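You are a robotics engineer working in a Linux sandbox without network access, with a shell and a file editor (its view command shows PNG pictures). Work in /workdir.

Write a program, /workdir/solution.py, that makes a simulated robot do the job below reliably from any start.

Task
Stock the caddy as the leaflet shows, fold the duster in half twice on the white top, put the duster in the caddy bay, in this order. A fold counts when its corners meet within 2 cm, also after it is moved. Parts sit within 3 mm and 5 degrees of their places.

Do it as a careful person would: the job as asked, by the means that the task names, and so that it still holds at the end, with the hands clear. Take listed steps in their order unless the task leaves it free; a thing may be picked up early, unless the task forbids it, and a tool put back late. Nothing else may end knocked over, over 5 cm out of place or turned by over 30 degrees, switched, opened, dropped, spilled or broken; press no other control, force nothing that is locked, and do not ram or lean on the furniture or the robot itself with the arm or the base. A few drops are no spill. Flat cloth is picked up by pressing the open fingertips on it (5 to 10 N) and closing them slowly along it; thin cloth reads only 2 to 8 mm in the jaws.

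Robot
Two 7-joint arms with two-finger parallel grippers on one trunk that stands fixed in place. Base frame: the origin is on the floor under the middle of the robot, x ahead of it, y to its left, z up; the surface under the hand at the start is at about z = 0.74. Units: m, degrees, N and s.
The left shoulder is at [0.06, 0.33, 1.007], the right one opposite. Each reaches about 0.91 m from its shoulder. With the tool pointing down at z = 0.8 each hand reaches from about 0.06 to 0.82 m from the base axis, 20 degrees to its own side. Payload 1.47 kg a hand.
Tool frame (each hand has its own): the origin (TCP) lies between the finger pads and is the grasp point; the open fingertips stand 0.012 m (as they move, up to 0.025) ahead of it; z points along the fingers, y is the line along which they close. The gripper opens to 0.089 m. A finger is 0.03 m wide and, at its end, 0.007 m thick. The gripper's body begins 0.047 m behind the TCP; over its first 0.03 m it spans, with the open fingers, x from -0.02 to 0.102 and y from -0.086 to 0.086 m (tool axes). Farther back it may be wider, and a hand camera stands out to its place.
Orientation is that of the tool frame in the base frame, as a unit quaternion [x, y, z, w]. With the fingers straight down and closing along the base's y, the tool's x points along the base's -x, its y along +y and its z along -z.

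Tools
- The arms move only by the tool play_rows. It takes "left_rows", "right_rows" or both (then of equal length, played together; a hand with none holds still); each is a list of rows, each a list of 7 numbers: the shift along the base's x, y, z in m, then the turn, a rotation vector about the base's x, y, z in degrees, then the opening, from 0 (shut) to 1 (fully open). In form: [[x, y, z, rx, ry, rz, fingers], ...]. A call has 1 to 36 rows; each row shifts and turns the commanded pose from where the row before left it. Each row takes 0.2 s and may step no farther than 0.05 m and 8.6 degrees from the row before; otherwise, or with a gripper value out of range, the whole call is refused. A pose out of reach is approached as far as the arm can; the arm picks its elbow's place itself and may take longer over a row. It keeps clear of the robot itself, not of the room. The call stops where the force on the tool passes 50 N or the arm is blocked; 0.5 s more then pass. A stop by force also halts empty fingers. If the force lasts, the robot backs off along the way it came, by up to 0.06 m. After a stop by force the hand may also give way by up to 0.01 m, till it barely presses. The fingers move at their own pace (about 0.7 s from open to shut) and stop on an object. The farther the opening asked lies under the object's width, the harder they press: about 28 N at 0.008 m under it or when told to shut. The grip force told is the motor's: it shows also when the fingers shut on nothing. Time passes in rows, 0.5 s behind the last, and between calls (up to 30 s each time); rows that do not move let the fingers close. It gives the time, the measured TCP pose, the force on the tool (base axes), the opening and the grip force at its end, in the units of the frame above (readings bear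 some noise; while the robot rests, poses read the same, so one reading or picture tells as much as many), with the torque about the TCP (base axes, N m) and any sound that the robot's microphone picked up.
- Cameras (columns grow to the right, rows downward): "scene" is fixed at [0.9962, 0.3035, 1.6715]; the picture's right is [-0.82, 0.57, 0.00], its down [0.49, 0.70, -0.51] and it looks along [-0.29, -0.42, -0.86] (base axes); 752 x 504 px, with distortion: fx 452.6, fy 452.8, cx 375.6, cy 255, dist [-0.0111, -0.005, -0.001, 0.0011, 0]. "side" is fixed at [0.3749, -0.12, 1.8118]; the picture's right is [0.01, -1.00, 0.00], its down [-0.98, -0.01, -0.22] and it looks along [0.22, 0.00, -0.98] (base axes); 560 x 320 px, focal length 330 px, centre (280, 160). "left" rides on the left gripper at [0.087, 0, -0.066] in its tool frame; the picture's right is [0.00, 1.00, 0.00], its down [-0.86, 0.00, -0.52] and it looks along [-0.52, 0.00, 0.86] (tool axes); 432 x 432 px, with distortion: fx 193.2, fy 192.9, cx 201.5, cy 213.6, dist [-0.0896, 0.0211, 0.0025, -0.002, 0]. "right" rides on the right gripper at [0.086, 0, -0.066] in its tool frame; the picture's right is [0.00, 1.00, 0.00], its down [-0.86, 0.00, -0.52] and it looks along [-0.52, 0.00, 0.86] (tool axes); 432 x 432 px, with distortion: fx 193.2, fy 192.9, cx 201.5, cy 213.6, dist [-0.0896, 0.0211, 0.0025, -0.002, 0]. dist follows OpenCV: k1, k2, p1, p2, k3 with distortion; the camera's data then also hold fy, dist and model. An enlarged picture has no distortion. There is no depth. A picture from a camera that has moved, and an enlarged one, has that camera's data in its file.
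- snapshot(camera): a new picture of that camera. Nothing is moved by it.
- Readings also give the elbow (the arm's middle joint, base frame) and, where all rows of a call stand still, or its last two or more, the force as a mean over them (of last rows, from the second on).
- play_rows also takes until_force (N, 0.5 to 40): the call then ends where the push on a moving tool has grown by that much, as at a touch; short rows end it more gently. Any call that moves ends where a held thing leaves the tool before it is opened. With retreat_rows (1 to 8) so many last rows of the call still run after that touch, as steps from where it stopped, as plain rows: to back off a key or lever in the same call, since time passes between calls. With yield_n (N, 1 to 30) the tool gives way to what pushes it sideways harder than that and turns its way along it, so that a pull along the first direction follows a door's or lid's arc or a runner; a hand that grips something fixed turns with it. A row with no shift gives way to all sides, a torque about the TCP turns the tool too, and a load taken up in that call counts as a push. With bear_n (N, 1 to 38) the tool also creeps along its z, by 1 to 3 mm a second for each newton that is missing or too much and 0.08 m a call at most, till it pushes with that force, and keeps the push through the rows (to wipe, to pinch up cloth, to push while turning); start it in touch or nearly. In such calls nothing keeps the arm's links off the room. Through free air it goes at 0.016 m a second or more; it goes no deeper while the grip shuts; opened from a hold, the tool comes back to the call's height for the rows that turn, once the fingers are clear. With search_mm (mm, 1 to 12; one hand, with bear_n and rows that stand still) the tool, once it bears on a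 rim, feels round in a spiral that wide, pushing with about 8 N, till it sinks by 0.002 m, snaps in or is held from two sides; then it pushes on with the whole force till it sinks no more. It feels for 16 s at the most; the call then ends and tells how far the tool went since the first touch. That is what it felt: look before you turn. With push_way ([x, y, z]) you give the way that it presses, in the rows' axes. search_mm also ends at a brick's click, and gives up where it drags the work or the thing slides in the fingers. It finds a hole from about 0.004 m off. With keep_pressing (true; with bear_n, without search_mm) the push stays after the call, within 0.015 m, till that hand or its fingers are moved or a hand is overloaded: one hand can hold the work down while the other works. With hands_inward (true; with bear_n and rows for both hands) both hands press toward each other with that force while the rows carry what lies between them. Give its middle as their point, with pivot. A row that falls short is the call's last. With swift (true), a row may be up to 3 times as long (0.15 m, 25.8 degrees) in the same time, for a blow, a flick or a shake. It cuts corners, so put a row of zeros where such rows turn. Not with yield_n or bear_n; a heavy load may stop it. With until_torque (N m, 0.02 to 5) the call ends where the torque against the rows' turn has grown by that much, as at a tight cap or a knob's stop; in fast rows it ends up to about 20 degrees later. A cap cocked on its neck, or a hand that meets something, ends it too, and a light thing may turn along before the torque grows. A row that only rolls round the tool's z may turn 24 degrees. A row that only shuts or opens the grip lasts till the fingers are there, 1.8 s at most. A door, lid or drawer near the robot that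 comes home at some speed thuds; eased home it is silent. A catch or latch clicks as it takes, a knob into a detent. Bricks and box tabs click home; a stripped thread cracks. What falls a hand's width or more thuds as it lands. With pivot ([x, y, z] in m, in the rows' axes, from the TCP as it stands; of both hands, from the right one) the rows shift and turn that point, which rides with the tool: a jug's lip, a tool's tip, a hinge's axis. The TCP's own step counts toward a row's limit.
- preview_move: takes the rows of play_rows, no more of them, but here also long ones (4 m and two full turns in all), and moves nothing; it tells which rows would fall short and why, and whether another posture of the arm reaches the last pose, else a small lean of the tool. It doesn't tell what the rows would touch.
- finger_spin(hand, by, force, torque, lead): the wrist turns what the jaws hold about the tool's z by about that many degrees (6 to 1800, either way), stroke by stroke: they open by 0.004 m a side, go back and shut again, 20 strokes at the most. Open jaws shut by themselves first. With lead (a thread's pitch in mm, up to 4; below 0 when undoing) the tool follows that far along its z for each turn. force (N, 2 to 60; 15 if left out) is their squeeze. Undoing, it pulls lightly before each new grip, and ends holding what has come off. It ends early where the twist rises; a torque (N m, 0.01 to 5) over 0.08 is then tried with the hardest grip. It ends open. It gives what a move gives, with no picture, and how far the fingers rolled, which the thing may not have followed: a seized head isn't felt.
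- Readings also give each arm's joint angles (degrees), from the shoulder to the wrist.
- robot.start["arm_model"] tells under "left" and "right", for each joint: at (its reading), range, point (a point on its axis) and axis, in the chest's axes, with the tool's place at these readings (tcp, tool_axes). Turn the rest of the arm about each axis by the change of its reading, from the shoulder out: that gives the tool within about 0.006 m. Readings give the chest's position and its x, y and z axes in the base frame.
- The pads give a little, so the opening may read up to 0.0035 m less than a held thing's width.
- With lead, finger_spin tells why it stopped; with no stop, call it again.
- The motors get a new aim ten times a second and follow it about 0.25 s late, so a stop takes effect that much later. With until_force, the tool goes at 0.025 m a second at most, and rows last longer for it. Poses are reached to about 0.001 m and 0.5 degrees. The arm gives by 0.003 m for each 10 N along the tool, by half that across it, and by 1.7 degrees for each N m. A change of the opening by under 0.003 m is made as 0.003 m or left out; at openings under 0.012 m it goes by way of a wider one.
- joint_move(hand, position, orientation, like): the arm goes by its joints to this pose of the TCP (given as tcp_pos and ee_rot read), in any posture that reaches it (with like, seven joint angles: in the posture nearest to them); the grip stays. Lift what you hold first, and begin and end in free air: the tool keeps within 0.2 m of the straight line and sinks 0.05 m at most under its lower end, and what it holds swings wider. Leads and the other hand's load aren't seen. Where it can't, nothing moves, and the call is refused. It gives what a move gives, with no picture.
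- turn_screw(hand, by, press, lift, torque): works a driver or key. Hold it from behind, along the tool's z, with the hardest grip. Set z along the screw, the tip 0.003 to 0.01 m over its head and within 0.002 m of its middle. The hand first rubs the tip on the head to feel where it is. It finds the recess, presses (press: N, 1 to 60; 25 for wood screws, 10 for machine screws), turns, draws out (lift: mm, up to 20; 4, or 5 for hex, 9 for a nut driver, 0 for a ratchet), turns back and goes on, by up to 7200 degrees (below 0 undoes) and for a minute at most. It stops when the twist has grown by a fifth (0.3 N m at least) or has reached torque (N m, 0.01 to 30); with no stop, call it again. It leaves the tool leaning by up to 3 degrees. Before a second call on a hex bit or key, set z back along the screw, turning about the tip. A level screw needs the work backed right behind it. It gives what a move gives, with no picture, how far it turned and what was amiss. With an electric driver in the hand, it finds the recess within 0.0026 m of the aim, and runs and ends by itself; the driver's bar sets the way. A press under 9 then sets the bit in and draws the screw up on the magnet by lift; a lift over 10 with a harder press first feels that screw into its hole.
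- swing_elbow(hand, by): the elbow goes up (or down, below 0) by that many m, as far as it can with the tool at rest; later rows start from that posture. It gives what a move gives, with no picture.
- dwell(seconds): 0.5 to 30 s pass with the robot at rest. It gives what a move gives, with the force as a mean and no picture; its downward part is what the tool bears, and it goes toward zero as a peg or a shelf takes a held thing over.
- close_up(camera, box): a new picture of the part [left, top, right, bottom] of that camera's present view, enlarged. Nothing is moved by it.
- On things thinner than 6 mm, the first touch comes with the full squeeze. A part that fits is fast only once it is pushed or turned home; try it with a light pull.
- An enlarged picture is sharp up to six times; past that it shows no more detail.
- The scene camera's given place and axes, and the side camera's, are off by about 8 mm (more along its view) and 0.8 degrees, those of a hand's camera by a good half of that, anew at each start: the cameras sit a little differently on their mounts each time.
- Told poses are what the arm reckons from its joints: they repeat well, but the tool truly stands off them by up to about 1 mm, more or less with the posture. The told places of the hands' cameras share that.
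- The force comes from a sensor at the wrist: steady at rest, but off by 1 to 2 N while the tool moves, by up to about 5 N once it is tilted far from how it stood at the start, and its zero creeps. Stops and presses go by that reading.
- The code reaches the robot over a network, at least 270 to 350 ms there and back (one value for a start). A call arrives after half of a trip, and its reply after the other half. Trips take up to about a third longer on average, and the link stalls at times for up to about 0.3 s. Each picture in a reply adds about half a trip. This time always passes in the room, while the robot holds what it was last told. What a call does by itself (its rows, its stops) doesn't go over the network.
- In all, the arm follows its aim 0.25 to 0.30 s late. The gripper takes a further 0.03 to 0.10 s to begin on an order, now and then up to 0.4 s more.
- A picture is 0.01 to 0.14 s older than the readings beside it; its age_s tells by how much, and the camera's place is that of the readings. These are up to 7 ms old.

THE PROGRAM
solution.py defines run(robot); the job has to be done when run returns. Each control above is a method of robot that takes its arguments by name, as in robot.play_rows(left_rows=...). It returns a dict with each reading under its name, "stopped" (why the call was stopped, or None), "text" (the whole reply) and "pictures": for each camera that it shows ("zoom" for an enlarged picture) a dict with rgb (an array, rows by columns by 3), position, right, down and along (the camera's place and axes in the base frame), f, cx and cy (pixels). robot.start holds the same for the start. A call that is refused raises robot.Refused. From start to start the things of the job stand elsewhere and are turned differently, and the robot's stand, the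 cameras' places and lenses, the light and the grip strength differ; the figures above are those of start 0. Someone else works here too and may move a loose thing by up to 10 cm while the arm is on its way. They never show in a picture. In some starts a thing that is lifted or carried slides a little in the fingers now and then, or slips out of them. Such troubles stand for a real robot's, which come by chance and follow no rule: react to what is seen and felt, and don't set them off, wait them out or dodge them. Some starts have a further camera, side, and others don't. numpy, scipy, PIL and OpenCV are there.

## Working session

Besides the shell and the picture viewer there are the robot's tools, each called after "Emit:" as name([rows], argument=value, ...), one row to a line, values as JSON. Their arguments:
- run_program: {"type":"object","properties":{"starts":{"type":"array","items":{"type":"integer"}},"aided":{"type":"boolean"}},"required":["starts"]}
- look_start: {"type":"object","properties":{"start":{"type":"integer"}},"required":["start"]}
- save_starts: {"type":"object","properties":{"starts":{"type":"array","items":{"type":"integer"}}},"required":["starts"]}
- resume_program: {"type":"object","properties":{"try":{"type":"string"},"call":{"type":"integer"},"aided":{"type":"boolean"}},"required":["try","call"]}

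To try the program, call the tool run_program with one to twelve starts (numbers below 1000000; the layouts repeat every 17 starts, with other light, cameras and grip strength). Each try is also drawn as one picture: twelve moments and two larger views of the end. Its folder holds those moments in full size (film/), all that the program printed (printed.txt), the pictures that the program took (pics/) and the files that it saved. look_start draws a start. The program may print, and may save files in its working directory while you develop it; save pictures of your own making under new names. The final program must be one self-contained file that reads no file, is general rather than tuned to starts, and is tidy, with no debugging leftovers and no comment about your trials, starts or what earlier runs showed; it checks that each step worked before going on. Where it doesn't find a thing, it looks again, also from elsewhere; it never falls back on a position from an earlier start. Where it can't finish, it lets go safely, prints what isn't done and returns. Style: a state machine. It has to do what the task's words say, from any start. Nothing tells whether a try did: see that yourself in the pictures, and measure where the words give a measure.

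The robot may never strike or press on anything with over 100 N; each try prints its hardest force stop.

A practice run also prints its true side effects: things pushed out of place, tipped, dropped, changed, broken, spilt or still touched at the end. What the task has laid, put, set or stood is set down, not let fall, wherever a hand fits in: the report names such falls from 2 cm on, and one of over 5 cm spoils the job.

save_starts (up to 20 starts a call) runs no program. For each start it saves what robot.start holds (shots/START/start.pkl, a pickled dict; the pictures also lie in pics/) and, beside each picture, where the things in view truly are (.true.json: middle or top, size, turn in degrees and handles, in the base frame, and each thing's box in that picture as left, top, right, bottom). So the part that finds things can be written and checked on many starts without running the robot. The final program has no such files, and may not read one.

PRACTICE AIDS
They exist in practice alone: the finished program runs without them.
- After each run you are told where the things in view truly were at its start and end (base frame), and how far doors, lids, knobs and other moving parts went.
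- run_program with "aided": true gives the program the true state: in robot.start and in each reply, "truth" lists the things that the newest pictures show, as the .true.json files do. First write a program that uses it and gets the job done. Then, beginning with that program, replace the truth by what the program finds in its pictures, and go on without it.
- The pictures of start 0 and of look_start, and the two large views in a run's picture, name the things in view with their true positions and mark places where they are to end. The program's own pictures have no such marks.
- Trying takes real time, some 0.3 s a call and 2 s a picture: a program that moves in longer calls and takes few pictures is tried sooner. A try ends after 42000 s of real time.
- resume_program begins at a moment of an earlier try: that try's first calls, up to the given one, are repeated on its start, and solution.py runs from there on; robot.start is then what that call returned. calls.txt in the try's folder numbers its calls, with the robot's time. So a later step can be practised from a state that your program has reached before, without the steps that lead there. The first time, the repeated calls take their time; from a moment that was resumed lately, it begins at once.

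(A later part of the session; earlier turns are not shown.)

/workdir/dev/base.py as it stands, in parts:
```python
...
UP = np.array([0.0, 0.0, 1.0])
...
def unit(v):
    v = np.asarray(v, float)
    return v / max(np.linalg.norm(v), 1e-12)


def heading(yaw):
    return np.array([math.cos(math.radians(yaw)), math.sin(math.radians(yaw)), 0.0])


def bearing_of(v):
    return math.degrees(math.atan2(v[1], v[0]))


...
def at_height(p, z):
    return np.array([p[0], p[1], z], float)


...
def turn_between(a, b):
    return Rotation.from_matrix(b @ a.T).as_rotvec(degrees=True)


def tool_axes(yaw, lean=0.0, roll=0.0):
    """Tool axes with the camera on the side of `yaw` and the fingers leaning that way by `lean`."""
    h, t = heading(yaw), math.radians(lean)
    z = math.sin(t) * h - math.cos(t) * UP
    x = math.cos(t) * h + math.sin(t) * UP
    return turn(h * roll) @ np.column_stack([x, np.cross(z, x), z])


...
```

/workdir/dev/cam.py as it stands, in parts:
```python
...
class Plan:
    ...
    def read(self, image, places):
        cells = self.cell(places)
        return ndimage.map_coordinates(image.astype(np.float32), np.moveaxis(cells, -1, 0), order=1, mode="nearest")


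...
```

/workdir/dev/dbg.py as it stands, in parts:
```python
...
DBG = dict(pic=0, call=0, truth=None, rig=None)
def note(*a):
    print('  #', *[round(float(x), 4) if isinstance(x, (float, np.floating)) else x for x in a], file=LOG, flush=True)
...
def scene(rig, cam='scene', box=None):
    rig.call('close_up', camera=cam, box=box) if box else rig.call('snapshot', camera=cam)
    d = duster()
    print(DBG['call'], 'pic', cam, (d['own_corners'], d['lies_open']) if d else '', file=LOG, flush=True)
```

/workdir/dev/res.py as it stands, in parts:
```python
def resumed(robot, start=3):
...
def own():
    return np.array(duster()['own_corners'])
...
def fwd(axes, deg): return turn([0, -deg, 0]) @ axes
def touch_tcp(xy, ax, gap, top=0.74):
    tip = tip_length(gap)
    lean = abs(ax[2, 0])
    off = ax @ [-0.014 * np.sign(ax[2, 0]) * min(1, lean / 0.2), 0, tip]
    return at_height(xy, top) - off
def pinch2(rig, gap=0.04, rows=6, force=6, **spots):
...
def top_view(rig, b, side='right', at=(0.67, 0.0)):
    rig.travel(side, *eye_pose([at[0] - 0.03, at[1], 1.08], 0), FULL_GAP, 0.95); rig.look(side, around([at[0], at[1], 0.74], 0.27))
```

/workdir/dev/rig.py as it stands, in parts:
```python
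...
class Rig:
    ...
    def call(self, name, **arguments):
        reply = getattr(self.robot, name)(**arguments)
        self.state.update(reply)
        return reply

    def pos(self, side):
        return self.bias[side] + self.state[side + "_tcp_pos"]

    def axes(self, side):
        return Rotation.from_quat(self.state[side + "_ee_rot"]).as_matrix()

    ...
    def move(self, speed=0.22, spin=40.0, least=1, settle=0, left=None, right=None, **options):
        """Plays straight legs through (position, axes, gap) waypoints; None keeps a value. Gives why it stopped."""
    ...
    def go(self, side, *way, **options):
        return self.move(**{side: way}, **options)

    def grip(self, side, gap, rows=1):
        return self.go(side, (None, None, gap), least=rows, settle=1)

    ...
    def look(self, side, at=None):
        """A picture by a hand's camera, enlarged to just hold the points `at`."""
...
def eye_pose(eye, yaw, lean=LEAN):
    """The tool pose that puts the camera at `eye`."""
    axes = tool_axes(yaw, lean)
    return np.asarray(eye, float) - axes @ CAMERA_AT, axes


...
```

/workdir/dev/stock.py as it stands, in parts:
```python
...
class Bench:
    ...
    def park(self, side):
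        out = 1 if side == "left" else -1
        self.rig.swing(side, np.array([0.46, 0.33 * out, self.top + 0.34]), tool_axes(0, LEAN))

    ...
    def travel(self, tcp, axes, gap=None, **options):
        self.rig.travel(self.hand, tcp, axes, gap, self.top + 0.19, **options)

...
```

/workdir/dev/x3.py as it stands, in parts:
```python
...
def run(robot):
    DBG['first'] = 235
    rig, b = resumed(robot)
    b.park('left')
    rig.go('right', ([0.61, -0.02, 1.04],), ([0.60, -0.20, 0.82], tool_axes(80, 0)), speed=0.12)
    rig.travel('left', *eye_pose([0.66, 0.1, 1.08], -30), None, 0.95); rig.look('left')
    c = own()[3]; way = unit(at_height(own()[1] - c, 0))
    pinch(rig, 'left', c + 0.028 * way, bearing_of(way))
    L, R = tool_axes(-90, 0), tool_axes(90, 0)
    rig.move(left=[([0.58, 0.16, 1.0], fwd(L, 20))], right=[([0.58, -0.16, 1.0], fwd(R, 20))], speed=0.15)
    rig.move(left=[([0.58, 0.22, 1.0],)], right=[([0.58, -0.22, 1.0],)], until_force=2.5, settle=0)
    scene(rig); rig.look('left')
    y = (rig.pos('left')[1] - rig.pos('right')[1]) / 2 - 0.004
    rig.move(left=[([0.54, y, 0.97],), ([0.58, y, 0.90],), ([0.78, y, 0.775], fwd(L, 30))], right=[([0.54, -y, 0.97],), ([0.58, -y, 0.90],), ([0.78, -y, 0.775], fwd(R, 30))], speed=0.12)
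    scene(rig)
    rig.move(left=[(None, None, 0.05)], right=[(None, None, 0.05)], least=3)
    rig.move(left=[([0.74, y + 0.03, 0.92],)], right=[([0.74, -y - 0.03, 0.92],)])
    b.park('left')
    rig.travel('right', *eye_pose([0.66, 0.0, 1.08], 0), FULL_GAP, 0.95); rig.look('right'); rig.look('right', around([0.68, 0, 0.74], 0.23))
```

Emit:
resume_program(try="014_start3", call=249, aided=true)

```text
start 3: the program ran to its end; ended at 514 s after 21 calls; force stops 0; side effects: none; picture: runs/017_start3/film.png
truly, at the start (base frame, m): spare capacitor middle [0.548, -0.193, 0.766], turned -87.0 degrees; spare capacitor middle [0.653, -0.166, 0.766], turned -114.0 degrees; spare capacitor middle [0.678, 0.064, 0.766], turned -128.0 degrees; spare capacitor middle [0.766, -0.102, 0.766], turned -54.0 degrees; spare capacitor middle [0.764, -0.191, 0.766], turned -120.0 degrees; spare bearing middle [0.706, -0.071, 0.745], turned -85.0 degrees; spare bearing middle [0.596, -0.124, 0.745], turned -72.0 degrees; spare bearing middle [0.54, -0.128, 0.745], turned -92.0 degrees; rubber bobbin middle [0.624, -0.019, 0.753], turned -110.0 degrees; rubber bobbin middle [0.822, -0.156, 0.753], turned -71.0 degrees; duster middle [0.671, 0.211, 0.761], its own corners [[0.72, 0.25, 0.741], [0.786, 0.159, 0.742], [0.646, 0.246, 0.792], [0.588, 0.315, 0.744]], 22% lying open; white top top [0.845, -0.065, 0.74], turned -90.0 degrees; caddy bay top [0.649, -0.375, 0.746], turned -90.0 degrees
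truly, at the end (base frame, m): spare capacitor middle [0.857, -0.423, 0.772], turned -93.0 degrees; spare capacitor middle [0.858, -0.471, 0.772], turned -119.0 degrees; spare capacitor middle [0.857, -0.374, 0.772], turned -147.0 degrees; spare capacitor middle [0.857, -0.327, 0.772], turned -63.0 degrees; spare capacitor middle [0.857, -0.279, 0.772], turned -127.0 degrees; spare bearing middle [0.799, -0.326, 0.773], turned -98.0 degrees; spare bearing middle [0.799, -0.279, 0.773], turned -82.0 degrees; spare bearing middle [0.799, -0.375, 0.773], turned -105.0 degrees; rubber bobbin middle [0.798, -0.422, 0.781], turned -126.0 degrees; rubber bobbin middle [0.799, -0.471, 0.781], turned -78.0 degrees; duster middle [0.796, 0.026, 0.747], its own corners [[0.905, 0.104, 0.742], [0.815, -0.162, 0.745], [0.831, 0.146, 0.743], [0.596, 0.114, 0.741]], 47% lying open; white top top [0.845, -0.065, 0.74], turned -90.0 degrees; caddy bay top [0.65, -0.375, 0.746], turned -90.0 degrees
```

```bash
cd /workdir/dev; ./ll 017 | tail -15;  ./show 2 360 017:256-310
```

```text
256 t483.1/39 |l[.615 .014 .767] F[-1.1 -.3 2.7] g35.6/0 TOUCH 
257 t486.7/49 |l[.615 .015 .767] F[-1.1 .9 6.6] g2.4/28 
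258 t488.0/53 |l[.615 .015 .767] F[-1.1 1. 6.7] g2.4/28 
259 t489.1/56 |l[.614 .015 .769] F[-.5 -.2 .4] g2.4/28 
260 pic left ([[.603,-.028,.741][.803,-.235,.743][.603,.009,.741][.818,.202,.761]],.43)
261 t493.4/71 |l[.559 .12 1.100] F[ 1.9 -.2 -.6] g2.4/28 |r[ .559 -.120 1.099] F[. .3 .9] g2.4/27 
262 t496.0/80 |l[.559 .152 1.100] F[ 1.1 -2. -.9] g2.4/28 |r[ .559 -.152 1.100] F[.1 2.1 1.2] g2.4/27 TOUCH 
263 pic scene ([[.562,.111,1.075][.587,-.169,1.049][.585,.152,1.063][.624,.122,.815]],.16)
264 t501.9/103 |l[.821 .146 .775] F[ .8 -.3 -.6] g2.4/28 |r[ .820 -.146 .775 ] F[.1 .8 .9] g2.4/27 
265 pic scene ([[.843,.111,.774][.824,-.161,.741][.829,.141,.742][.596,.114,.741]],.36)
266 t504.6/111 |l[.820 .147 .776] F[ 1. . -.4] g30.4/0 |r[ .821 -.146 .775 ] F[.3 .5 1.1] g30.4/0 
267 t506.5/114 |l[.779 .156 .899 ] F[ 1.3 -.5 -.2] g30.4/0 |r[ .779 -.157 .900] F[.3 .4 1.1] g30.4/0 
268 joint t509.1/115 |l[.459 .33 1.079] F[ .9 . -.2] g30.4/0 
269 t512.7/117 |r[ .598 -.000 .979] F[ .7 -.1 1.1] g88.9/0 
270 pic right ([[.905,.104,.742][.815,-.162,.745][.831,.146,.743][.596,.114,.741]],.47)
```

View /workdir/v/a.png

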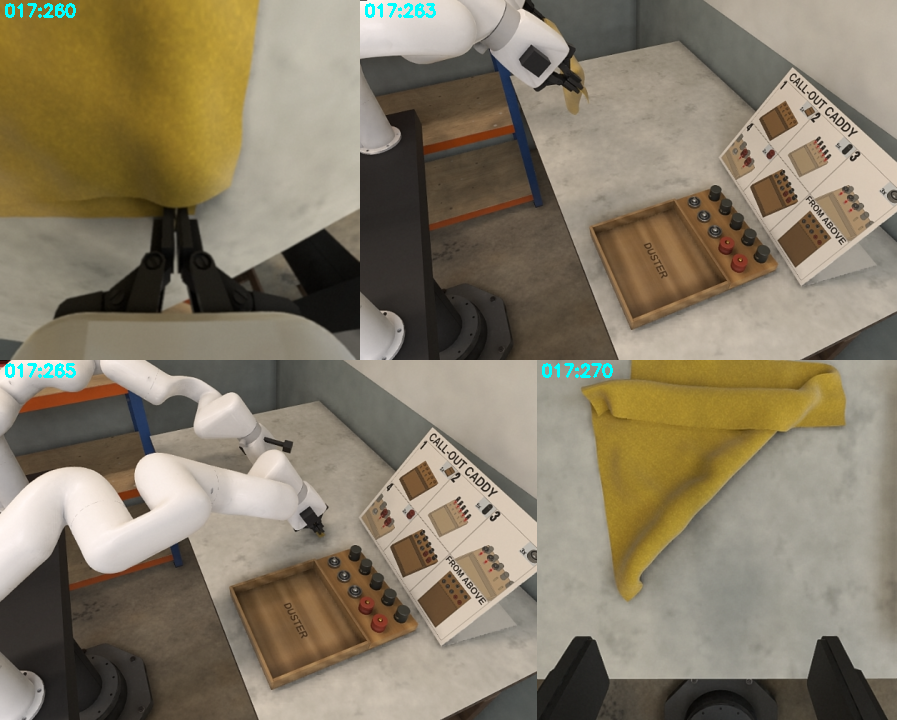

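```bash
cd /workdir/dev; cat > x5.py <<'E'
def run(robot):
    DBG['first'] = 249
    rig, b = resumed(robot)
    rig.grip('right', 0.04); rig.go('right', (rig.pos('right') + [-0.04, -0.0, 0.12],))
    rig.travel('right', *eye_pose([0.62, 0.0, 0.98], 0)); rig.look('right')
    c = own()[2]; e = unit(at_height(own()[3] - c, 0))
    pinch2(rig, 0.036, right=(c + 0.026 * e, tool_axes(bearing_of(e) + 90, 0)))
    L, R = tool_axes(-90, 0), tool_axes(180, 0)
    rig.move(left=[([0.70, 0.16, 0.9],), ([0.56, 0.12, 1.10], fwd(L, 40))], right=[([0.62, -0.05, 0.9],), ([0.56, -0.12, 1.10], fwd(tool_axes(90, 0), 40))], speed=0.15)
    rig.move(left=[([0.56, 0.18, 1.10],)], right=[([0.56, -0.18, 1.10],)], until_force=2.5)
    scene(rig)
    y = (rig.pos('left')[1] - rig.pos('right')[1]) / 2 - 0.006
    R = tool_axes(90, 0)
    rig.move(left=[([0.53, y, 1.08],), ([0.55, y, 1.03],), ([0.82, y, 0.775], fwd(L, 30))], right=[([0.53, -y, 1.08],), ([0.55, -y, 1.03],), ([0.82, -y, 0.775], fwd(R, 30))], speed=0.12)
    scene(rig)
    rig.move(left=[(None, None, 0.03)], right=[(None, None, 0.03)], least=3)
    rig.move(left=[([0.78, y + 0.01, 0.90],)], right=[([0.78, -y - 0.01, 0.90],)])
    b.park('left')
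    top_view(rig, b)
E
sed -i 's/0.74\], 0.23))/0.74], 0.27))/' res.py; ./mk base.py cam.py caddy.py parts.py rig.py stock.py dbg.py res.py x5.py
```

```text
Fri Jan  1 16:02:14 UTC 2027
```

Emit:
resume_program(try="014_start3", call=249, aided=true)

```text
start 3: the program ran to its end; ended at 519 s after 20 calls; force stops 0; side effects: none; picture: runs/018_start3/film.png
truly, at the start (base frame, m): spare capacitor middle [0.548, -0.193, 0.766], turned -87.0 degrees; spare capacitor middle [0.653, -0.166, 0.766], turned -114.0 degrees; spare capacitor middle [0.678, 0.064, 0.766], turned -128.0 degrees; spare capacitor middle [0.766, -0.102, 0.766], turned -54.0 degrees; spare capacitor middle [0.764, -0.191, 0.766], turned -120.0 degrees; spare bearing middle [0.706, -0.071, 0.745], turned -85.0 degrees; spare bearing middle [0.596, -0.124, 0.745], turned -72.0 degrees; spare bearing middle [0.54, -0.128, 0.745], turned -92.0 degrees; rubber bobbin middle [0.624, -0.019, 0.753], turned -110.0 degrees; rubber bobbin middle [0.822, -0.156, 0.753], turned -71.0 degrees; duster middle [0.671, 0.211, 0.761], its own corners [[0.72, 0.25, 0.741], [0.786, 0.159, 0.742], [0.646, 0.246, 0.792], [0.588, 0.315, 0.744]], 22% lying open; white top top [0.845, -0.065, 0.74], turned -90.0 degrees; caddy bay top [0.649, -0.375, 0.746], turned -90.0 degrees
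truly, at the end (base frame, m): spare capacitor middle [0.857, -0.423, 0.772], turned -93.0 degrees; spare capacitor middle [0.858, -0.471, 0.772], turned -119.0 degrees; spare capacitor middle [0.857, -0.374, 0.772], turned -147.0 degrees; spare capacitor middle [0.857, -0.327, 0.772], turned -63.0 degrees; spare capacitor middle [0.857, -0.279, 0.772], turned -127.0 degrees; spare bearing middle [0.799, -0.326, 0.773], turned -98.0 degrees; spare bearing middle [0.799, -0.279, 0.773], turned -82.0 degrees; spare bearing middle [0.799, -0.375, 0.773], turned -105.0 degrees; rubber bobbin middle [0.798, -0.422, 0.781], turned -126.0 degrees; rubber bobbin middle [0.799, -0.471, 0.781], turned -78.0 degrees; duster middle [0.745, -0.02, 0.748], its own corners [[0.645, -0.056, 0.741], [0.559, -0.125, 0.741], [0.889, -0.16, 0.75], [0.86, 0.132, 0.762]], 57% lying open; white top top [0.845, -0.065, 0.74], turned -90.0 degrees; caddy bay top [0.65, -0.375, 0.746], turned -90.0 degrees
```

```bash
cd /workdir/dev; ./ll 018 | tail -15;  ./show 2 360 018:250-310
```

```text
255 t483.5/47 |r[.612 .035 .776] F[.3 .4 .1] g37.2/0 
256 t485.2/54 |r[.612 .035 .767] F[.7 .9 .8] g35.6/0 TOUCH 
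257 t493.5/83 |r[.613 .036 .767] F[1.4 1.7 5.9] g6.4/3 
258 t494.8/87 |r[.613 .036 .767] F[1.6 1.6 6.1] g6.4/3 
259 t496.4/92 |r[.612 .035 .768] F[3.4 2.8 .6] g2.4/28 
260 t500.5/108 |l[.559 .119 1.100] F[ 1.8 -4.5 -.7] g2.4/28 |r[ .558 -.119 1.099] F[-.1 4.4 1. ] g2.0/28 
261 t502.0/113 |l[.558 .120 1.101] F[ 1.5 -3.3 -.3] g2.4/28 |r[ .557 -.122 1.100] F[.1 3.5 1.2] g2.4/28 TOUCH 
262 pic scene ([[.587,-.071,.888][.604,-.136,.778][.577,-.113,1.062][.562,.143,1.098]],.13)
263 t507.7/135 |l[.823 .117 .776] F[ 1.3 -2.1 .3] g2.4/28 |r[ .821 -.114 .776] F[-.4 2. 2.2] g2.4/28 
264 pic scene ([[.645,-.055,.741][.559,-.125,.741][.823,-.105,.742][.825,.141,.771]],.5)
265 t510.4/145 |l[.822 .117 .774] F[ .9 -.3 -.1] g29.7/0 |r[ .821 -.115 .775] F[.7 .5 2.3] g29.9/0 
266 t512.3/150 |l[.780 .125 .900] F[ .6 -.2 . ] g29.7/0 |r[ .779 -.124 .898] F[.6 .5 1.3] g30.4/0 
267 joint t515.2/153 |l[.458 .33 1.079] F[ 1. -.7 -.4] g29.7/0 
268 t518.5/155 |r[ .598 -.000 .979] F[.5 .1 .9] g88.9/0 
269 pic right ([[.645,-.056,.741][.559,-.125,.741][.889,-.16,.75][.86,.132,.762]],.57)
```

View /workdir/v/a.png

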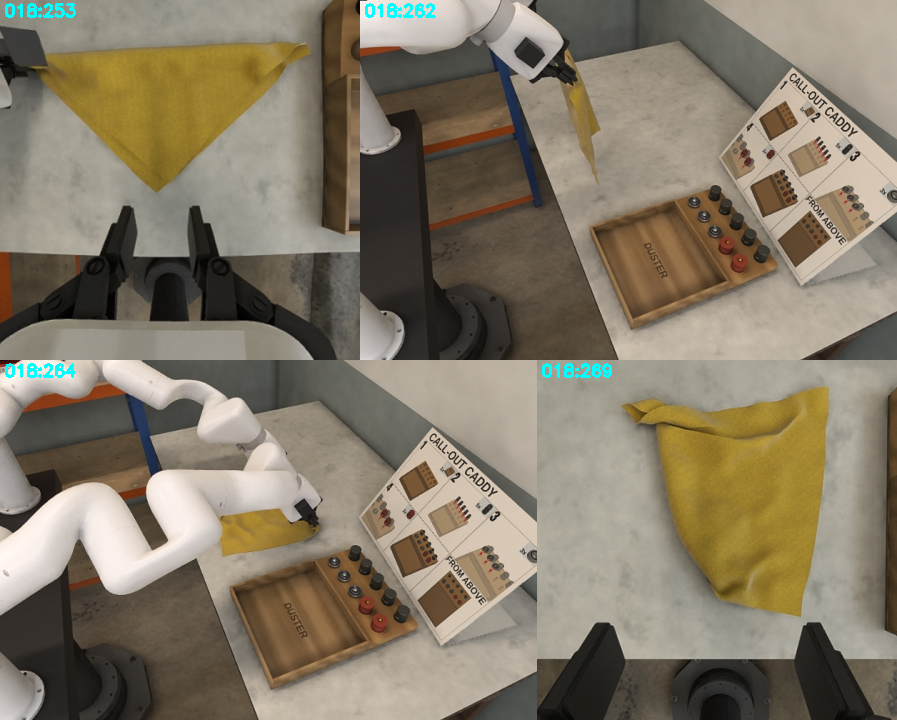

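```bash
cd /workdir/dev; cat >> res.py <<'E'
def pinch3(rig, side, corner, along, across, ax, gap=0.028, inset=0.008, depth=0.016, rows=5, force=6):
    """closes along `along` (pointing into the cloth); inner finger stays."""
    lean = abs(ax[2, 0]) > 0.05
    mid = corner + (inset + gap / 2) * along + across * (depth - (0.006 if lean else 0.015))
    p = touch_tcp(mid, ax, gap)
    rig.travel(side, p + 0.07 * UP, ax, gap, 0.93)
    rig.go(side, (p + 0.012 * UP,))
    rig.go(side, (p - 0.01 * UP,), until_force=4)
    rig.go(side, (rig.pos(side) + along * gap / 2, None, 0.0), least=rows, bear_n=force, push_way=[0, 0, -1])
    rig.go(side, (rig.pos(side) + 0.008 * UP,), settle=2)
def dirs(i, j, k):
    c = own(); return c[i], unit(at_height(c[j] - c[i], 0)), unit(at_height(c[k] - c[i], 0))
E
cat > x6.py <<'E'
def run(robot):
    DBG['first'] = 269
    rig, b = resumed(robot)
    c = own(); e = unit(at_height(c[2] - c[1], 0)); n = np.cross(UP, e)
    pinch3(rig, 'right', c[2], n, -e, tool_axes(bearing_of(e), 38)); rig.look('right')
    pinch3(rig, 'left', own()[1], n, e, tool_axes(bearing_of(e), 0)); rig.look('left')
    rig.move(left=[([0.57, -0.08, 0.84],), ([0.56, 0.12, 1.10], fwd(tool_axes(-90, 0), 40))], right=[([0.82, -0.16, 0.84],), ([0.56, -0.12, 1.10], fwd(tool_axes(-90, 0), 40))], speed=0.15)
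    rig.move(left=[([0.56, 0.18, 1.10],)], right=[([0.56, -0.18, 1.10],)], until_force=2)
    scene(rig)
    y = (rig.pos('left')[1] - rig.pos('right')[1]) / 2 - 0.006
    A = tool_axes(-90, 0)
    rig.move(left=[([0.53, y, 1.08],), ([0.55, y, 1.03],), ([0.82, y, 0.772], fwd(A, 25))], right=[([0.53, -y, 1.08],), ([0.55, -y, 1.03],), ([0.82, -y, 0.772], fwd(A, 25))], speed=0.12)
    scene(rig)
    rig.move(left=[(None, None, 0.02)], right=[(None, None, 0.02)], least=3)
    rig.move(left=[([0.82, y + 0.0, 0.85],)], right=[([0.82, -y - 0.0, 0.85],)])
    b.park('left')
    top_view(rig, b)
E
./mk base.py cam.py caddy.py parts.py rig.py stock.py dbg.py res.py x6.py
```

```text
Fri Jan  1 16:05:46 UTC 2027
```

Emit:
resume_program(try="018_start3", call=269, aided=true)

```text
start 3: the program crashed; ended at 537 s after 11 calls; force stops 0; side effects: duster is still touched; picture: runs/019_start3/film.png
truly, at the start (base frame, m): spare capacitor middle [0.548, -0.193, 0.766], turned -87.0 degrees; spare capacitor middle [0.653, -0.166, 0.766], turned -114.0 degrees; spare capacitor middle [0.678, 0.064, 0.766], turned -128.0 degrees; spare capacitor middle [0.766, -0.102, 0.766], turned -54.0 degrees; spare capacitor middle [0.764, -0.191, 0.766], turned -120.0 degrees; spare bearing middle [0.706, -0.071, 0.745], turned -85.0 degrees; spare bearing middle [0.596, -0.124, 0.745], turned -72.0 degrees; spare bearing middle [0.54, -0.128, 0.745], turned -92.0 degrees; rubber bobbin middle [0.624, -0.019, 0.753], turned -110.0 degrees; rubber bobbin middle [0.822, -0.156, 0.753], turned -71.0 degrees; duster middle [0.671, 0.211, 0.761], its own corners [[0.72, 0.25, 0.741], [0.786, 0.159, 0.742], [0.646, 0.246, 0.792], [0.588, 0.315, 0.744]], 22%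 lying open; white top top [0.845, -0.065, 0.74], turned -90.0 degrees; caddy bay top [0.649, -0.375, 0.746], turned -90.0 degrees
truly, at the end (base frame, m): spare capacitor middle [0.857, -0.423, 0.772], turned -93.0 degrees; spare capacitor middle [0.858, -0.471, 0.772], turned -119.0 degrees; spare capacitor middle [0.857, -0.374, 0.772], turned -147.0 degrees; spare capacitor middle [0.857, -0.327, 0.772], turned -63.0 degrees; spare capacitor middle [0.857, -0.279, 0.772], turned -127.0 degrees; spare bearing middle [0.799, -0.326, 0.773], turned -98.0 degrees; spare bearing middle [0.799, -0.279, 0.773], turned -82.0 degrees; spare bearing middle [0.799, -0.375, 0.773], turned -105.0 degrees; rubber bobbin middle [0.798, -0.422, 0.781], turned -126.0 degrees; rubber bobbin middle [0.799, -0.471, 0.781], turned -78.0 degrees; duster middle [0.748, -0.021, 0.749], its own corners [[0.645, -0.055, 0.741], [0.569, -0.134, 0.741], [0.891, -0.124, 0.744], [0.859, 0.131, 0.764]], 56% lying open; white top top [0.845, -0.065, 0.74], turned -90.0 degrees; caddy bay top [0.65, -0.375, 0.746], turned -90.0 degrees; caddy leaflet middle [1.031, -0.357, 0.873], turned -97.0 degrees; wooden caddy middle [0.711, -0.375, 0.769], turned -90.0 degrees
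Traceback (most recent call last):
  File "solution.py", line 1321, in run
    pinch3(rig, 'left', own()[1], n, e, tool_axes(bearing_of(e), 0)); rig.look('left')
    ~~~~~~^^^^^^^^^^^^^^^^^^^^^^^^^^^^^^^^^^^^^^^^^^^^^^^^^^^^^^^^^^
  File "solution.py", line 1309, in pinch3
    rig.travel(side, p + 0.07 * UP, ax, gap, 0.93)
    ~~~~~~~~~~^^^^^^^^^^^^^^^^^^^^^^^^^^^^^^^^^^^^
  File "solution.py", line 706, in travel
    raise Trouble("a pose was not reached")
<run_path>.Trouble: a pose was not reached
```

```bash
cd /workdir/dev; ./ll 019;  ./show 3 360 019:250-310
```

```text
270 t521.6/148 |r[ .876 -.136 .840] F[.2 .6 2.1] g27.9/0 
271 t523.1/150 |r[ .876 -.136 .777] F[. .7 .8] g27.9/0 
272 t524.8/154 |r[ .877 -.136 .770] F[. .5 2. ] g28.4/0 TOUCH 
273 t526.7/158 |r[ .879 -.123 .769] F[-.3 -1.1 5.6] g2.4/28 
274 t528.2/161 |r[ .878 -.123 .773] F[. .4 1.1] g2.0/28 
275 pic right ([[.645,-.055,.741][.569,-.134,.741][.891,-.124,.744][.859,.131,.764]],.56)
276 t532.0/172 |l[ .561 -.071 .857 ] F[-.2 -.7 .7] g29.7/0 ['left hand out of reach,approached as far as the arm can: row 11 (row 11: the arm would meet the other arm; short by .005 m and .0
277 t533.4/175 |l[ .560 -.071 .930] F[-.9 -.3 .4] g29.7/0 
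REFUSED joint_move it found no way there; nothing moved
279 t535.9/182 |l[ .573 -.112 .931] F[-.7 -.6 .7] g29.7/0 
280 t537.1/185 |l[ .573 -.111 .911 ] F[-1.1 -.6 .4] g29.7/0 ['left hand out of reach,approached as far as the arm can: row 1 (row 1: the arm would meet the other arm; short by .014 m and .0 
```

View /workdir/v/a.png

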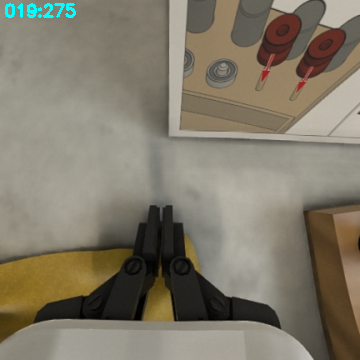

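```bash
cd /workdir/dev; cat > x6.py <<'E'
def run(robot):
    DBG['first'] = 275
    rig, b = resumed(robot)
    c = own(); e = heading(-5); n = np.cross(UP, e)
    for ax in (tool_axes(0, 0), tool_axes(-95, 40)):
        p = touch_tcp(c[1] + 0.02 * e, ax, 0.03)
        r = rig.call('preview_move', left_rows=[[*(p + 0.07 * UP - rig.pos('left')).tolist(), *turn_between(rig.axes('left'), ax).tolist(), 0.3], [0, 0, -0.07, 0, 0, 0, 0.3]])
        note({k: v for k, v in r.items()})
    pinch3(rig, 'left', own()[1], e, n, tool_axes(-95, 40)); rig.look('left')
    rig.move(left=[([0.57, -0.08, 0.84],), ([0.56, 0.12, 1.10], fwd(tool_axes(0, 0), 40))], right=[([0.82, -0.16, 0.84],), ([0.56, -0.12, 1.10], fwd(tool_axes(0, 0), 40))], speed=0.15)
    rig.move(left=[([0.56, 0.18, 1.10],)], right=[([0.56, -0.18, 1.10],)], until_force=2)
    scene(rig)
    y = (rig.pos('left')[1] - rig.pos('right')[1]) / 2 - 0.006
    A = tool_axes(0, 0)
    rig.move(left=[([0.53, y, 1.08],), ([0.55, y, 1.03],), ([0.82, y, 0.772], fwd(A, 25))], right=[([0.53, -y, 1.08],), ([0.55, -y, 1.03],), ([0.82, -y, 0.772], fwd(A, 25))], speed=0.12)
    scene(rig)
    rig.move(left=[(None, None, 0.02)], right=[(None, None, 0.02)], least=3)
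    rig.move(left=[([0.82, y + 0.0, 0.85],)], right=[([0.82, -y - 0.0, 0.85],)])
    b.park('left')
    top_view(rig, b)
E
./mk base.py cam.py caddy.py parts.py rig.py stock.py dbg.py res.py x6.py
```

```text
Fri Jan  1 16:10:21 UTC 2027
```

Emit:
resume_program(try="019_start3", call=275, aided=true)

```text
start 3: the program crashed; ended at 539 s after 7 calls; force stops 0; side effects: duster is still touched; picture: runs/020_start3/film.png
truly, at the start (base frame, m): spare capacitor middle [0.548, -0.193, 0.766], turned -87.0 degrees; spare capacitor middle [0.653, -0.166, 0.766], turned -114.0 degrees; spare capacitor middle [0.678, 0.064, 0.766], turned -128.0 degrees; spare capacitor middle [0.766, -0.102, 0.766], turned -54.0 degrees; spare capacitor middle [0.764, -0.191, 0.766], turned -120.0 degrees; spare bearing middle [0.706, -0.071, 0.745], turned -85.0 degrees; spare bearing middle [0.596, -0.124, 0.745], turned -72.0 degrees; spare bearing middle [0.54, -0.128, 0.745], turned -92.0 degrees; rubber bobbin middle [0.624, -0.019, 0.753], turned -110.0 degrees; rubber bobbin middle [0.822, -0.156, 0.753], turned -71.0 degrees; duster middle [0.671, 0.211, 0.761], its own corners [[0.72, 0.25, 0.741], [0.786, 0.159, 0.742], [0.646, 0.246, 0.792], [0.588, 0.315, 0.744]], 22% lying open; white top top [0.845, -0.065, 0.74], turned -90.0 degrees; caddy bay top [0.649, -0.375, 0.746], turned -90.0 degrees
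truly, at the end (base frame, m): spare capacitor middle [0.857, -0.423, 0.772], turned -93.0 degrees; spare capacitor middle [0.858, -0.471, 0.772], turned -119.0 degrees; spare capacitor middle [0.857, -0.374, 0.772], turned -147.0 degrees; spare capacitor middle [0.857, -0.327, 0.772], turned -63.0 degrees; spare capacitor middle [0.857, -0.279, 0.772], turned -127.0 degrees; spare bearing middle [0.799, -0.326, 0.773], turned -98.0 degrees; spare bearing middle [0.799, -0.279, 0.773], turned -82.0 degrees; spare bearing middle [0.799, -0.375, 0.773], turned -105.0 degrees; rubber bobbin middle [0.798, -0.422, 0.781], turned -126.0 degrees; rubber bobbin middle [0.799, -0.471, 0.781], turned -78.0 degrees; duster middle [0.748, -0.021, 0.749], its own corners [[0.645, -0.055, 0.741], [0.574, -0.133, 0.741], [0.891, -0.124, 0.744], [0.859, 0.131, 0.764]], 55% lying open; white top top [0.845, -0.065, 0.74], turned -90.0 degrees; caddy bay top [0.65, -0.375, 0.746], turned -90.0 degrees; caddy leaflet middle [1.031, -0.357, 0.873], turned -97.0 degrees; wooden caddy middle [0.711, -0.375, 0.769], turned -90.0 degrees
Traceback (most recent call last):
  File "solution.py", line 1324, in run
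    pinch3(rig, 'left', own()[1], e, n, tool_axes(-95, 40)); rig.look('left')
    ~~~~~~^^^^^^^^^^^^^^^^^^^^^^^^^^^^^^^^^^^^^^^^^^^^^^^^^
  File "solution.py", line 1313, in pinch3
    rig.go(side, (rig.pos(side) + 0.008 * UP,), settle=2)
    ~~~~~~^^^^^^^^^^^^^^^^^^^^^^^^^^^^^^^^^^^^^^^^^^^^^^^
  File "solution.py", line 678, in go
    return self.move(**{side: way}, **options)
           ~~~~~~~~~^^^^^^^^^^^^^^^^^^^^^^^^^^
  File "solution.py", line 668, in move
    raise Trouble("something slipped out of the fingers")
<run_path>.Trouble: something slipped out of the fingers
```

```bash
cd /workdir/dev; ./ll 020 "#" 900; ./ll 020 "^[0-9]";  ./show 2 360 020:250-310
```

```text
 # {'stopped': None,'text': 'left hand would fall short: row 1,2 (row 1: the arm would meet the other arm; short by .071 m and 4.0 degrees; no clear posture reaches the last pose from here; it does with the tool turned by [-11.0,-11.0,.0] degrees about the base axes)','left hand would fall short': 'row 1,2 (row 1: the arm would meet the other arm; short by .071 m and 4.0 degrees; no clear posture reaches the last pose from here; it does with the tool turned by [-11.0,-11.0,.0] degrees about the base axes)','truth': [{'name': 'spare capacitor','centre': [.857,-.423,.772],'size': [.027,.027,.052],'yaw': -93.0,'tilt': 0,'foot_top_z': [.746,.798]},{'name': 'spare capacitor','centre': [.858,-.471,.772],'size': [.027,.027,.052],'yaw': -119.0,'tilt': 0,'foot_top_z': [.746,.798]},{'name': 'spare capacitor','centre': [.857,-.374,.772],'size': [.027,.027,.052],'yaw': -147.0,'tilt': 0,'foot_top_z':
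 # {'stopped': None,'text': 'every row is in reach','every row is in reach': '','truth': [{'name': 'spare capacitor','centre': [.857,-.423,.772],'size': [.027,.027,.052],'yaw': -93.0,'tilt': 0,'foot_top_z': [.746,.798]},{'name': 'spare capacitor','centre': [.858,-.471,.772],'size': [.027,.027,.052],'yaw': -119.0,'tilt': 0,'foot_top_z': [.746,.798]},{'name': 'spare capacitor','centre': [.857,-.374,.772],'size': [.027,.027,.052],'yaw': -147.0,'tilt': 0,'foot_top_z': [.746,.798]},{'name': 'spare capacitor','centre': [.857,-.327,.772],'size': [.027,.027,.052],'yaw': -63.0,'tilt': 0,'foot_top_z': [.746,.798]},{'name': 'spare capacitor','centre': [.857,-.279,.772],'size': [.027,.027,.052],'yaw': -127.0,'tilt': 0,'foot_top_z': [.746,.798]},{'name': 'spare bearing','centre': [.799,-.326,.773],'size': [.032,.032,.01],'yaw': -98.0,'tilt': 0,'foot_top_z': [.768,.778]},{'name': 'spare bearing','cent
276 previ t528.6/18 |l[.459 .329 1.079] F[ .9 -.4 -.3] g29.7/0 ['left hand would fall short: row 1,2 (row 1: the arm would meet the other arm; short by .071 m and 4.0 degrees; no clear postu
277 previ t528.6/19 |l[.459 .329 1.079] F[ .9 -.4 -.3] g29.7/0 ['every row is in reach']
278 t532.9/26 |l[ .593 -.120 .838] F[-1.9 .8 -1.1] g29.7/0 
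279 t534.2/29 |l[ .591 -.121 .781] F[-2.2 .4 -1.5] g29.7/0 
280 t535.8/32 |l[ .591 -.120 .771] F[-2.2 .6 -.5] g26.8/0 TOUCH 
281 t537.7/36 |l[ .605 -.124 .771] F[-5. .5 6.3] g5.5/3 
282 t539.1/39 |l[ .605 -.121 .772] F[-2.2 . -1.6] g0.0/22 ['stopped in row 3 (left hand): the held thing left the tool; the commanded pose is now the measured one']Traceback (most recent call last):
  File "/workdir/dev/./show", line 12, in <module>
    mont(fs,int(sys.argv[1]),int(sys.argv[2]),names=names)
    ~~~~^^^^^^^^^^^^^^^^^^^^^^^^^^^^^^^^^^^^^^^^^^^^^^^^^^
  File "/workdir/dev/mont.py", line 9, in mont
    w=max(r.shape[1] for r in rows)
ValueError: max() iterable argument is empty
```

View /workdir/v/a.png

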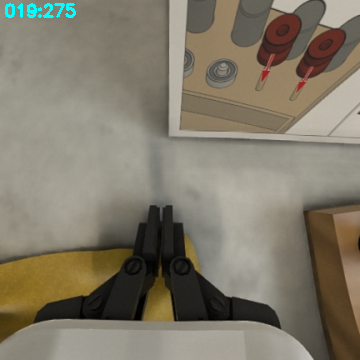

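```bash
cd /workdir/dev; python3 - <<'E'
s=open('x6.py').read()
a=s.index("    for ax in"); b=s.index("    pinch3(rig, 'left'")
s=s[:a]+s[b:]
s=s.replace("tool_axes(-95, 40));","tool_axes(-95, 30), gap=0.04, depth=0.02, inset=0.006);")
open('x6.py','w').write(s)
E
./mk base.py cam.py caddy.py parts.py rig.py stock.py dbg.py res.py x6.py
```

```text
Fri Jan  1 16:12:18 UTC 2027
```

Emit:
resume_program(try="019_start3", call=275, aided=true)

```text
start 3: the program ran to its end; ended at 569 s after 16 calls; force stops 0; side effects: none; picture: runs/021_start3/film.png
truly, at the start (base frame, m): spare capacitor middle [0.548, -0.193, 0.766], turned -87.0 degrees; spare capacitor middle [0.653, -0.166, 0.766], turned -114.0 degrees; spare capacitor middle [0.678, 0.064, 0.766], turned -128.0 degrees; spare capacitor middle [0.766, -0.102, 0.766], turned -54.0 degrees; spare capacitor middle [0.764, -0.191, 0.766], turned -120.0 degrees; spare bearing middle [0.706, -0.071, 0.745], turned -85.0 degrees; spare bearing middle [0.596, -0.124, 0.745], turned -72.0 degrees; spare bearing middle [0.54, -0.128, 0.745], turned -92.0 degrees; rubber bobbin middle [0.624, -0.019, 0.753], turned -110.0 degrees; rubber bobbin middle [0.822, -0.156, 0.753], turned -71.0 degrees; duster middle [0.671, 0.211, 0.761], its own corners [[0.72, 0.25, 0.741], [0.786, 0.159, 0.742], [0.646, 0.246, 0.792], [0.588, 0.315, 0.744]], 22% lying open; white top top [0.845, -0.065, 0.74], turned -90.0 degrees; caddy bay top [0.649, -0.375, 0.746], turned -90.0 degrees
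truly, at the end (base frame, m): spare capacitor middle [0.857, -0.423, 0.772], turned -93.0 degrees; spare capacitor middle [0.858, -0.471, 0.772], turned -119.0 degrees; spare capacitor middle [0.857, -0.374, 0.772], turned -147.0 degrees; spare capacitor middle [0.857, -0.327, 0.772], turned -63.0 degrees; spare capacitor middle [0.857, -0.279, 0.772], turned -127.0 degrees; spare bearing middle [0.799, -0.326, 0.773], turned -98.0 degrees; spare bearing middle [0.799, -0.279, 0.773], turned -82.0 degrees; spare bearing middle [0.799, -0.375, 0.773], turned -105.0 degrees; rubber bobbin middle [0.798, -0.422, 0.781], turned -126.0 degrees; rubber bobbin middle [0.799, -0.471, 0.781], turned -78.0 degrees; duster middle [0.692, -0.003, 0.745], its own corners [[0.517, 0.137, 0.741], [0.837, 0.103, 0.745], [0.797, -0.133, 0.741], [0.567, -0.187, 0.741]], 77% lying open; white top top [0.845, -0.065, 0.74], turned -90.0 degrees; caddy bay top [0.65, -0.375, 0.746], turned -90.0 degrees
```

```bash
cd /workdir/dev; ./ll 021 "^[0-9]";  ./show 2 400 021:250-310
```

```text
276 t533.1/12 |l[ .595 -.119 .840] F[-2.1 .3 -1.3] g38.5/0 ['left hand out of reach,approached as far as the arm can: row 13 (row 13: the arm would meet the other arm; short by .004 m and 1.
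277 t534.6/16 |l[ .595 -.122 .779] F[-2.4 .6 -1.4] g38.5/0 
278 t536.3/19 |l[ .596 -.122 .771] F[-2.1 .7 -.3] g38.5/0 TOUCH 
279 t538.2/24 |l[ .616 -.125 .771] F[-4.5 .7 6.5] g2.9/5 
280 t540.5/30 |l[ .616 -.124 .772] F[-2.2 .3 -1.1] g2.9/5 
281 pic left ([[.645,-.056,.741][.602,-.139,.743][.891,-.124,.744][.858,.131,.764]],.54)
282 t545.5/43 |l[.559 .119 1.100] F[ 1. -1.7 -.8] g3.3/6 |r[ .559 -.120 1.099] F[.2 .9 1.1] g2.4/28 
283 t547.2/48 |l[.559 .129 1.099] F[ .8 -2.7 -.5] g2.9/5 |r[ .560 -.13 1.100] F[.1 2.2 1.2] g2.4/28 TOUCH 
284 pic scene ([[.501,.123,.764][.579,.114,1.082][.573,-.13,1.072][.547,-.186,.808]],.11)
285 t552.9/62 |l[.821 .124 .773] F[ . -1.2 .1] g2.9/5 |r[ .821 -.123 .775] F[-.6 -.8 6. ] g2.4/28 
286 pic scene ([[.517,.137,.741][.836,.11,.75][.827,-.124,.744][.566,-.186,.741]],.73)
287 t561.2/78 |l[.820 .124 .773] F[ .5 -.3 . ] g19.6/0 |r[ .821 -.123 .776] F[.5 .5 .8] g19.6/0 
288 t562.7/81 |l[.819 .124 .849] F[ .3 -.3 -.2] g19.6/0 |r[ .819 -.124 .845] F[.6 .5 1.1] g19.6/0 
289 joint t565.7/83 |l[.458 .330 1.079] F[ .5 -.5 -.4] g19.6/0 
290 t568.2/84 |r[ .597 -.000 .98 ] F[-.2 .8 1.3] g88.9/0 
291 pic right ([[.517,.137,.741][.837,.103,.745][.797,-.133,.741][.567,-.187,.741]],.77)
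```

View /workdir/v/a.png

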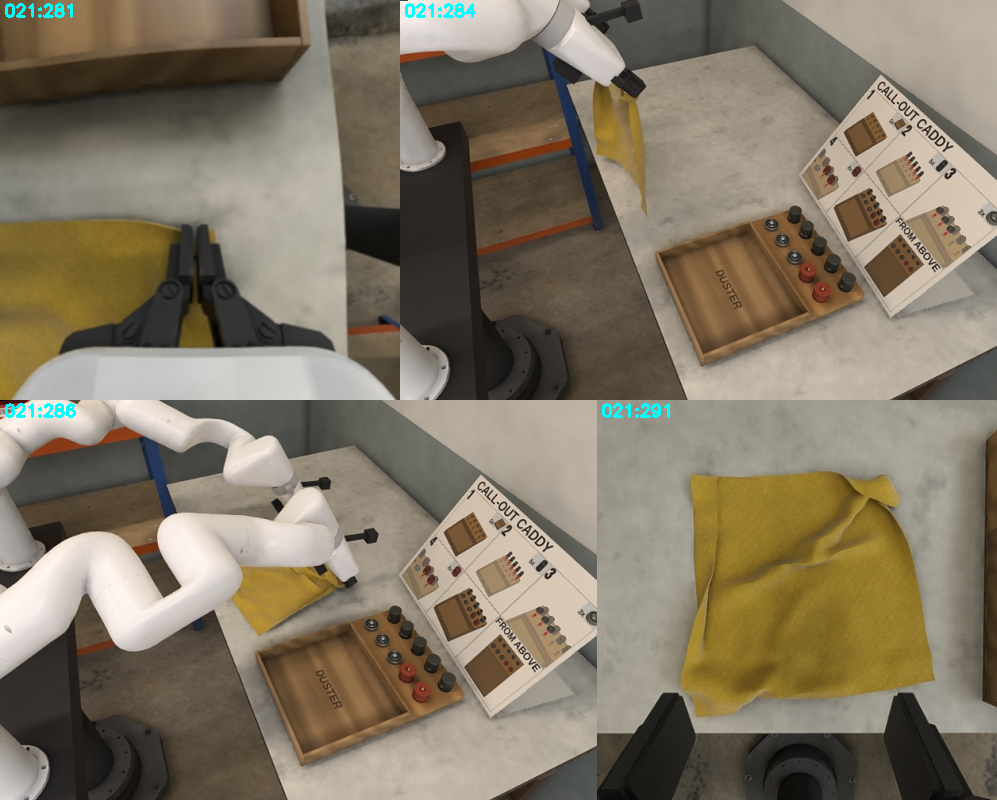

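```bash
cd /workdir/dev; cat >> res.py <<'E'
def pinch4(rig, side, corner, along, across, ax, gap=0.036, inset=0.005, depth=0.022, force=6, keep=0.5):
    lean = abs(ax[2, 0]) > 0.05
    mid = corner + (inset + gap / 2) * along + across * (depth - (0.006 if lean else 0.015))
    p = touch_tcp(mid, ax, gap)
    rig.travel(side, p + 0.07 * UP, ax, gap, 0.93)
    rig.go(side, (p + 0.012 * UP,))
    rig.go(side, (p - 0.01 * UP,), until_force=4)
    rig.go(side, (rig.pos(side) + along * (gap - 0.013) * keep, None, 0.013), least=3, bear_n=force, push_way=[0, 0, -1])
    rig.go(side, (None, None, 0.0), bear_n=force, push_way=[0, 0, -1])
    rig.go(side, (rig.pos(side) + 0.008 * UP,))
def both(rig, y, *way, mid=0.03, **kw):
    return rig.move(left=[([x, mid + y, z], fwd(tool_axes(90, 0), l)) for x, z, l in way], right=[([x, mid - y, z], fwd(tool_axes(-90, 0), l)) for x, z, l in way], **kw)
E
cat > x7.py <<'E'
def run(robot):
    DBG['first'] = 291
    rig, b = resumed(robot)
    c = own(); e = unit(at_height(c[0] - c[3], 0)); n = np.cross(e, UP)
    pinch4(rig, 'right', c[3], n, e, tool_axes(bearing_of(-e), 0)); rig.look('right')
    pinch4(rig, 'left', own()[0], n, -e, tool_axes(bearing_of(e), 0)); rig.look('left')
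    both(rig, 0.14, (0.60, 0.85, 0), (0.56, 1.12, 45), speed=0.15)
    both(rig, 0.18, (0.56, 1.12, 45), until_force=2)
    scene(rig)
    y = (rig.pos('left')[1] - rig.pos('right')[1]) / 2 - 0.004
    both(rig, y, (0.52, 1.10, 45), (0.55, 1.04, 45), (0.81, 0.80, 30), speed=0.12)
    scene(rig)
    both(rig, y, (0.69, 0.90, 20), (0.60, 0.83, 0), speed=0.1)
    rig.look('left'); rig.look('right'); scene(rig)
E
./mk base.py cam.py caddy.py parts.py rig.py stock.py dbg.py res.py x7.py
```

```text
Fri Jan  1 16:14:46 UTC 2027
```

Emit:
resume_program(try="021_start3", call=291, aided=true)

```text
start 3: the program ran to its end; ended at 614 s after 23 calls; force stops 0; side effects: duster is still touched; picture: runs/022_start3/film.png
truly, at the start (base frame, m): spare capacitor middle [0.548, -0.193, 0.766], turned -87.0 degrees; spare capacitor middle [0.653, -0.166, 0.766], turned -114.0 degrees; spare capacitor middle [0.678, 0.064, 0.766], turned -128.0 degrees; spare capacitor middle [0.766, -0.102, 0.766], turned -54.0 degrees; spare capacitor middle [0.764, -0.191, 0.766], turned -120.0 degrees; spare bearing middle [0.706, -0.071, 0.745], turned -85.0 degrees; spare bearing middle [0.596, -0.124, 0.745], turned -72.0 degrees; spare bearing middle [0.54, -0.128, 0.745], turned -92.0 degrees; rubber bobbin middle [0.624, -0.019, 0.753], turned -110.0 degrees; rubber bobbin middle [0.822, -0.156, 0.753], turned -71.0 degrees; duster middle [0.671, 0.211, 0.761], its own corners [[0.72, 0.25, 0.741], [0.786, 0.159, 0.742], [0.646, 0.246, 0.792], [0.588, 0.315, 0.744]], 22% lying open; white top top [0.845, -0.065, 0.74], turned -90.0 degrees; caddy bay top [0.649, -0.375, 0.746], turned -90.0 degrees
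truly, at the end (base frame, m): spare capacitor middle [0.857, -0.423, 0.772], turned -93.0 degrees; spare capacitor middle [0.858, -0.471, 0.772], turned -119.0 degrees; spare capacitor middle [0.857, -0.374, 0.772], turned -147.0 degrees; spare capacitor middle [0.857, -0.327, 0.772], turned -63.0 degrees; spare capacitor middle [0.857, -0.279, 0.772], turned -127.0 degrees; spare bearing middle [0.799, -0.326, 0.773], turned -98.0 degrees; spare bearing middle [0.799, -0.279, 0.773], turned -82.0 degrees; spare bearing middle [0.799, -0.375, 0.773], turned -105.0 degrees; rubber bobbin middle [0.798, -0.422, 0.781], turned -126.0 degrees; rubber bobbin middle [0.799, -0.471, 0.781], turned -78.0 degrees; duster middle [0.627, 0.173, 0.761], its own corners [[0.592, 0.206, 0.784], [0.56, 0.193, 0.751], [0.679, 0.167, 0.741], [0.552, 0.191, 0.747]], 20% lying open; white top top [0.845, -0.065, 0.74], turned -90.0 degrees; caddy bay top [0.65, -0.375, 0.746], turned -90.0 degrees; wooden caddy middle [0.711, -0.375, 0.769], turned -90.0 degrees
```

```bash
cd /workdir/dev; ./ll 022 "^[0-9]";  ./show 4 340 022:292-330
```

```text
292 t572.0/89 |r[ .589 -.176 .834] F[.8 .1 .2] g36.1/0 
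293 t573.3/90 |r[ .588 -.176 .776] F[.7 .4 .3] g36.1/0 
294 t574.9/92 |r[ .589 -.176 .767] F[.7 .1 1.2] g36.1/0 TOUCH 
295 t576.4/96 |r[ .600 -.174 .767] F[-2.1 .5 7.5] g12.1/1 
296 t578.1/99 |r[ .600 -.174 .766] F[-.2 .2 6. ] g0.0/22 
297 t579.4/101 |r[ .599 -.174 .771 ] F[1. . .] g0.0/23 
298 pic right ([[.513,.139,.741][.837,.103,.744][.797,-.135,.741][.567,-.183,.741]],.8)
299 t583.5/107 |l[.536 .136 .834] F[-.9 -.2 .9] g35.2/0 
300 t584.8/109 |l[.536 .136 .776] F[-1. -.2 .7] g35.2/0 
301 t586.5/112 |l[.536 .134 .767 ] F[-1. -.6 1.8] g35.2/0 TOUCH 
302 t588.0/116 |l[.547 .136 .767] F[-3.5 -.6 7.3] g11.7/0 
303 t593.9/131 |l[.548 .137 .767 ] F[-1.2 -.5 6.2] g2.4/8 
304 t595.0/135 |l[.547 .137 .772 ] F[-1.1 -.6 .7] g2.4/9 
305 pic left ([[.533,.142,.741][.833,.103,.744][.795,-.136,.741][.559,-.177,.741]],.77)
306 t599.4/146 |l[.559 .170 1.120] F[ 1.5 -.7 -.8] g2.4/8 |r[ .560 -.109 1.119] F[.1 .2 1.5] g0.0/23 
307 t601.9/152 |l[.560 .209 1.119] F[ 1.5 -1. -.5] g2.4/9 |r[ .560 -.150 1.120] F[-.1 -.1 1.5] g0.0/23 
308 pic scene ([[.586,.212,1.081][.572,.191,.82][.678,.167,.755][.544,.234,.831]],.14)
309 t607.9/171 |l[.809 .206 .800] F[ .7 -.7 -.2] g2.4/8 |r[ .809 -.145 .800] F[.7 .5 1.5] g0.0/23 
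310 pic scene ([[.813,.212,.762][.563,.192,.753][.68,.167,.741][.554,.19,.751]],.26)
311 t612.3/187 |l[.599 .205 .83 ] F[-.9 -.3 1.1] g2.4/8 |r[ .599 -.146 .830] F[.7 .1 .3] g0.0/23 
312 pic left ([[.591,.206,.783][.56,.193,.751][.679,.167,.741][.552,.191,.747]],.2)
313 pic right ([[.592,.206,.784][.56,.193,.751][.679,.167,.741][.552,.191,.747]],.2)
314 pic scene ([[.592,.206,.784][.56,.193,.751][.679,.167,.741][.552,.191,.747]],.2)
```

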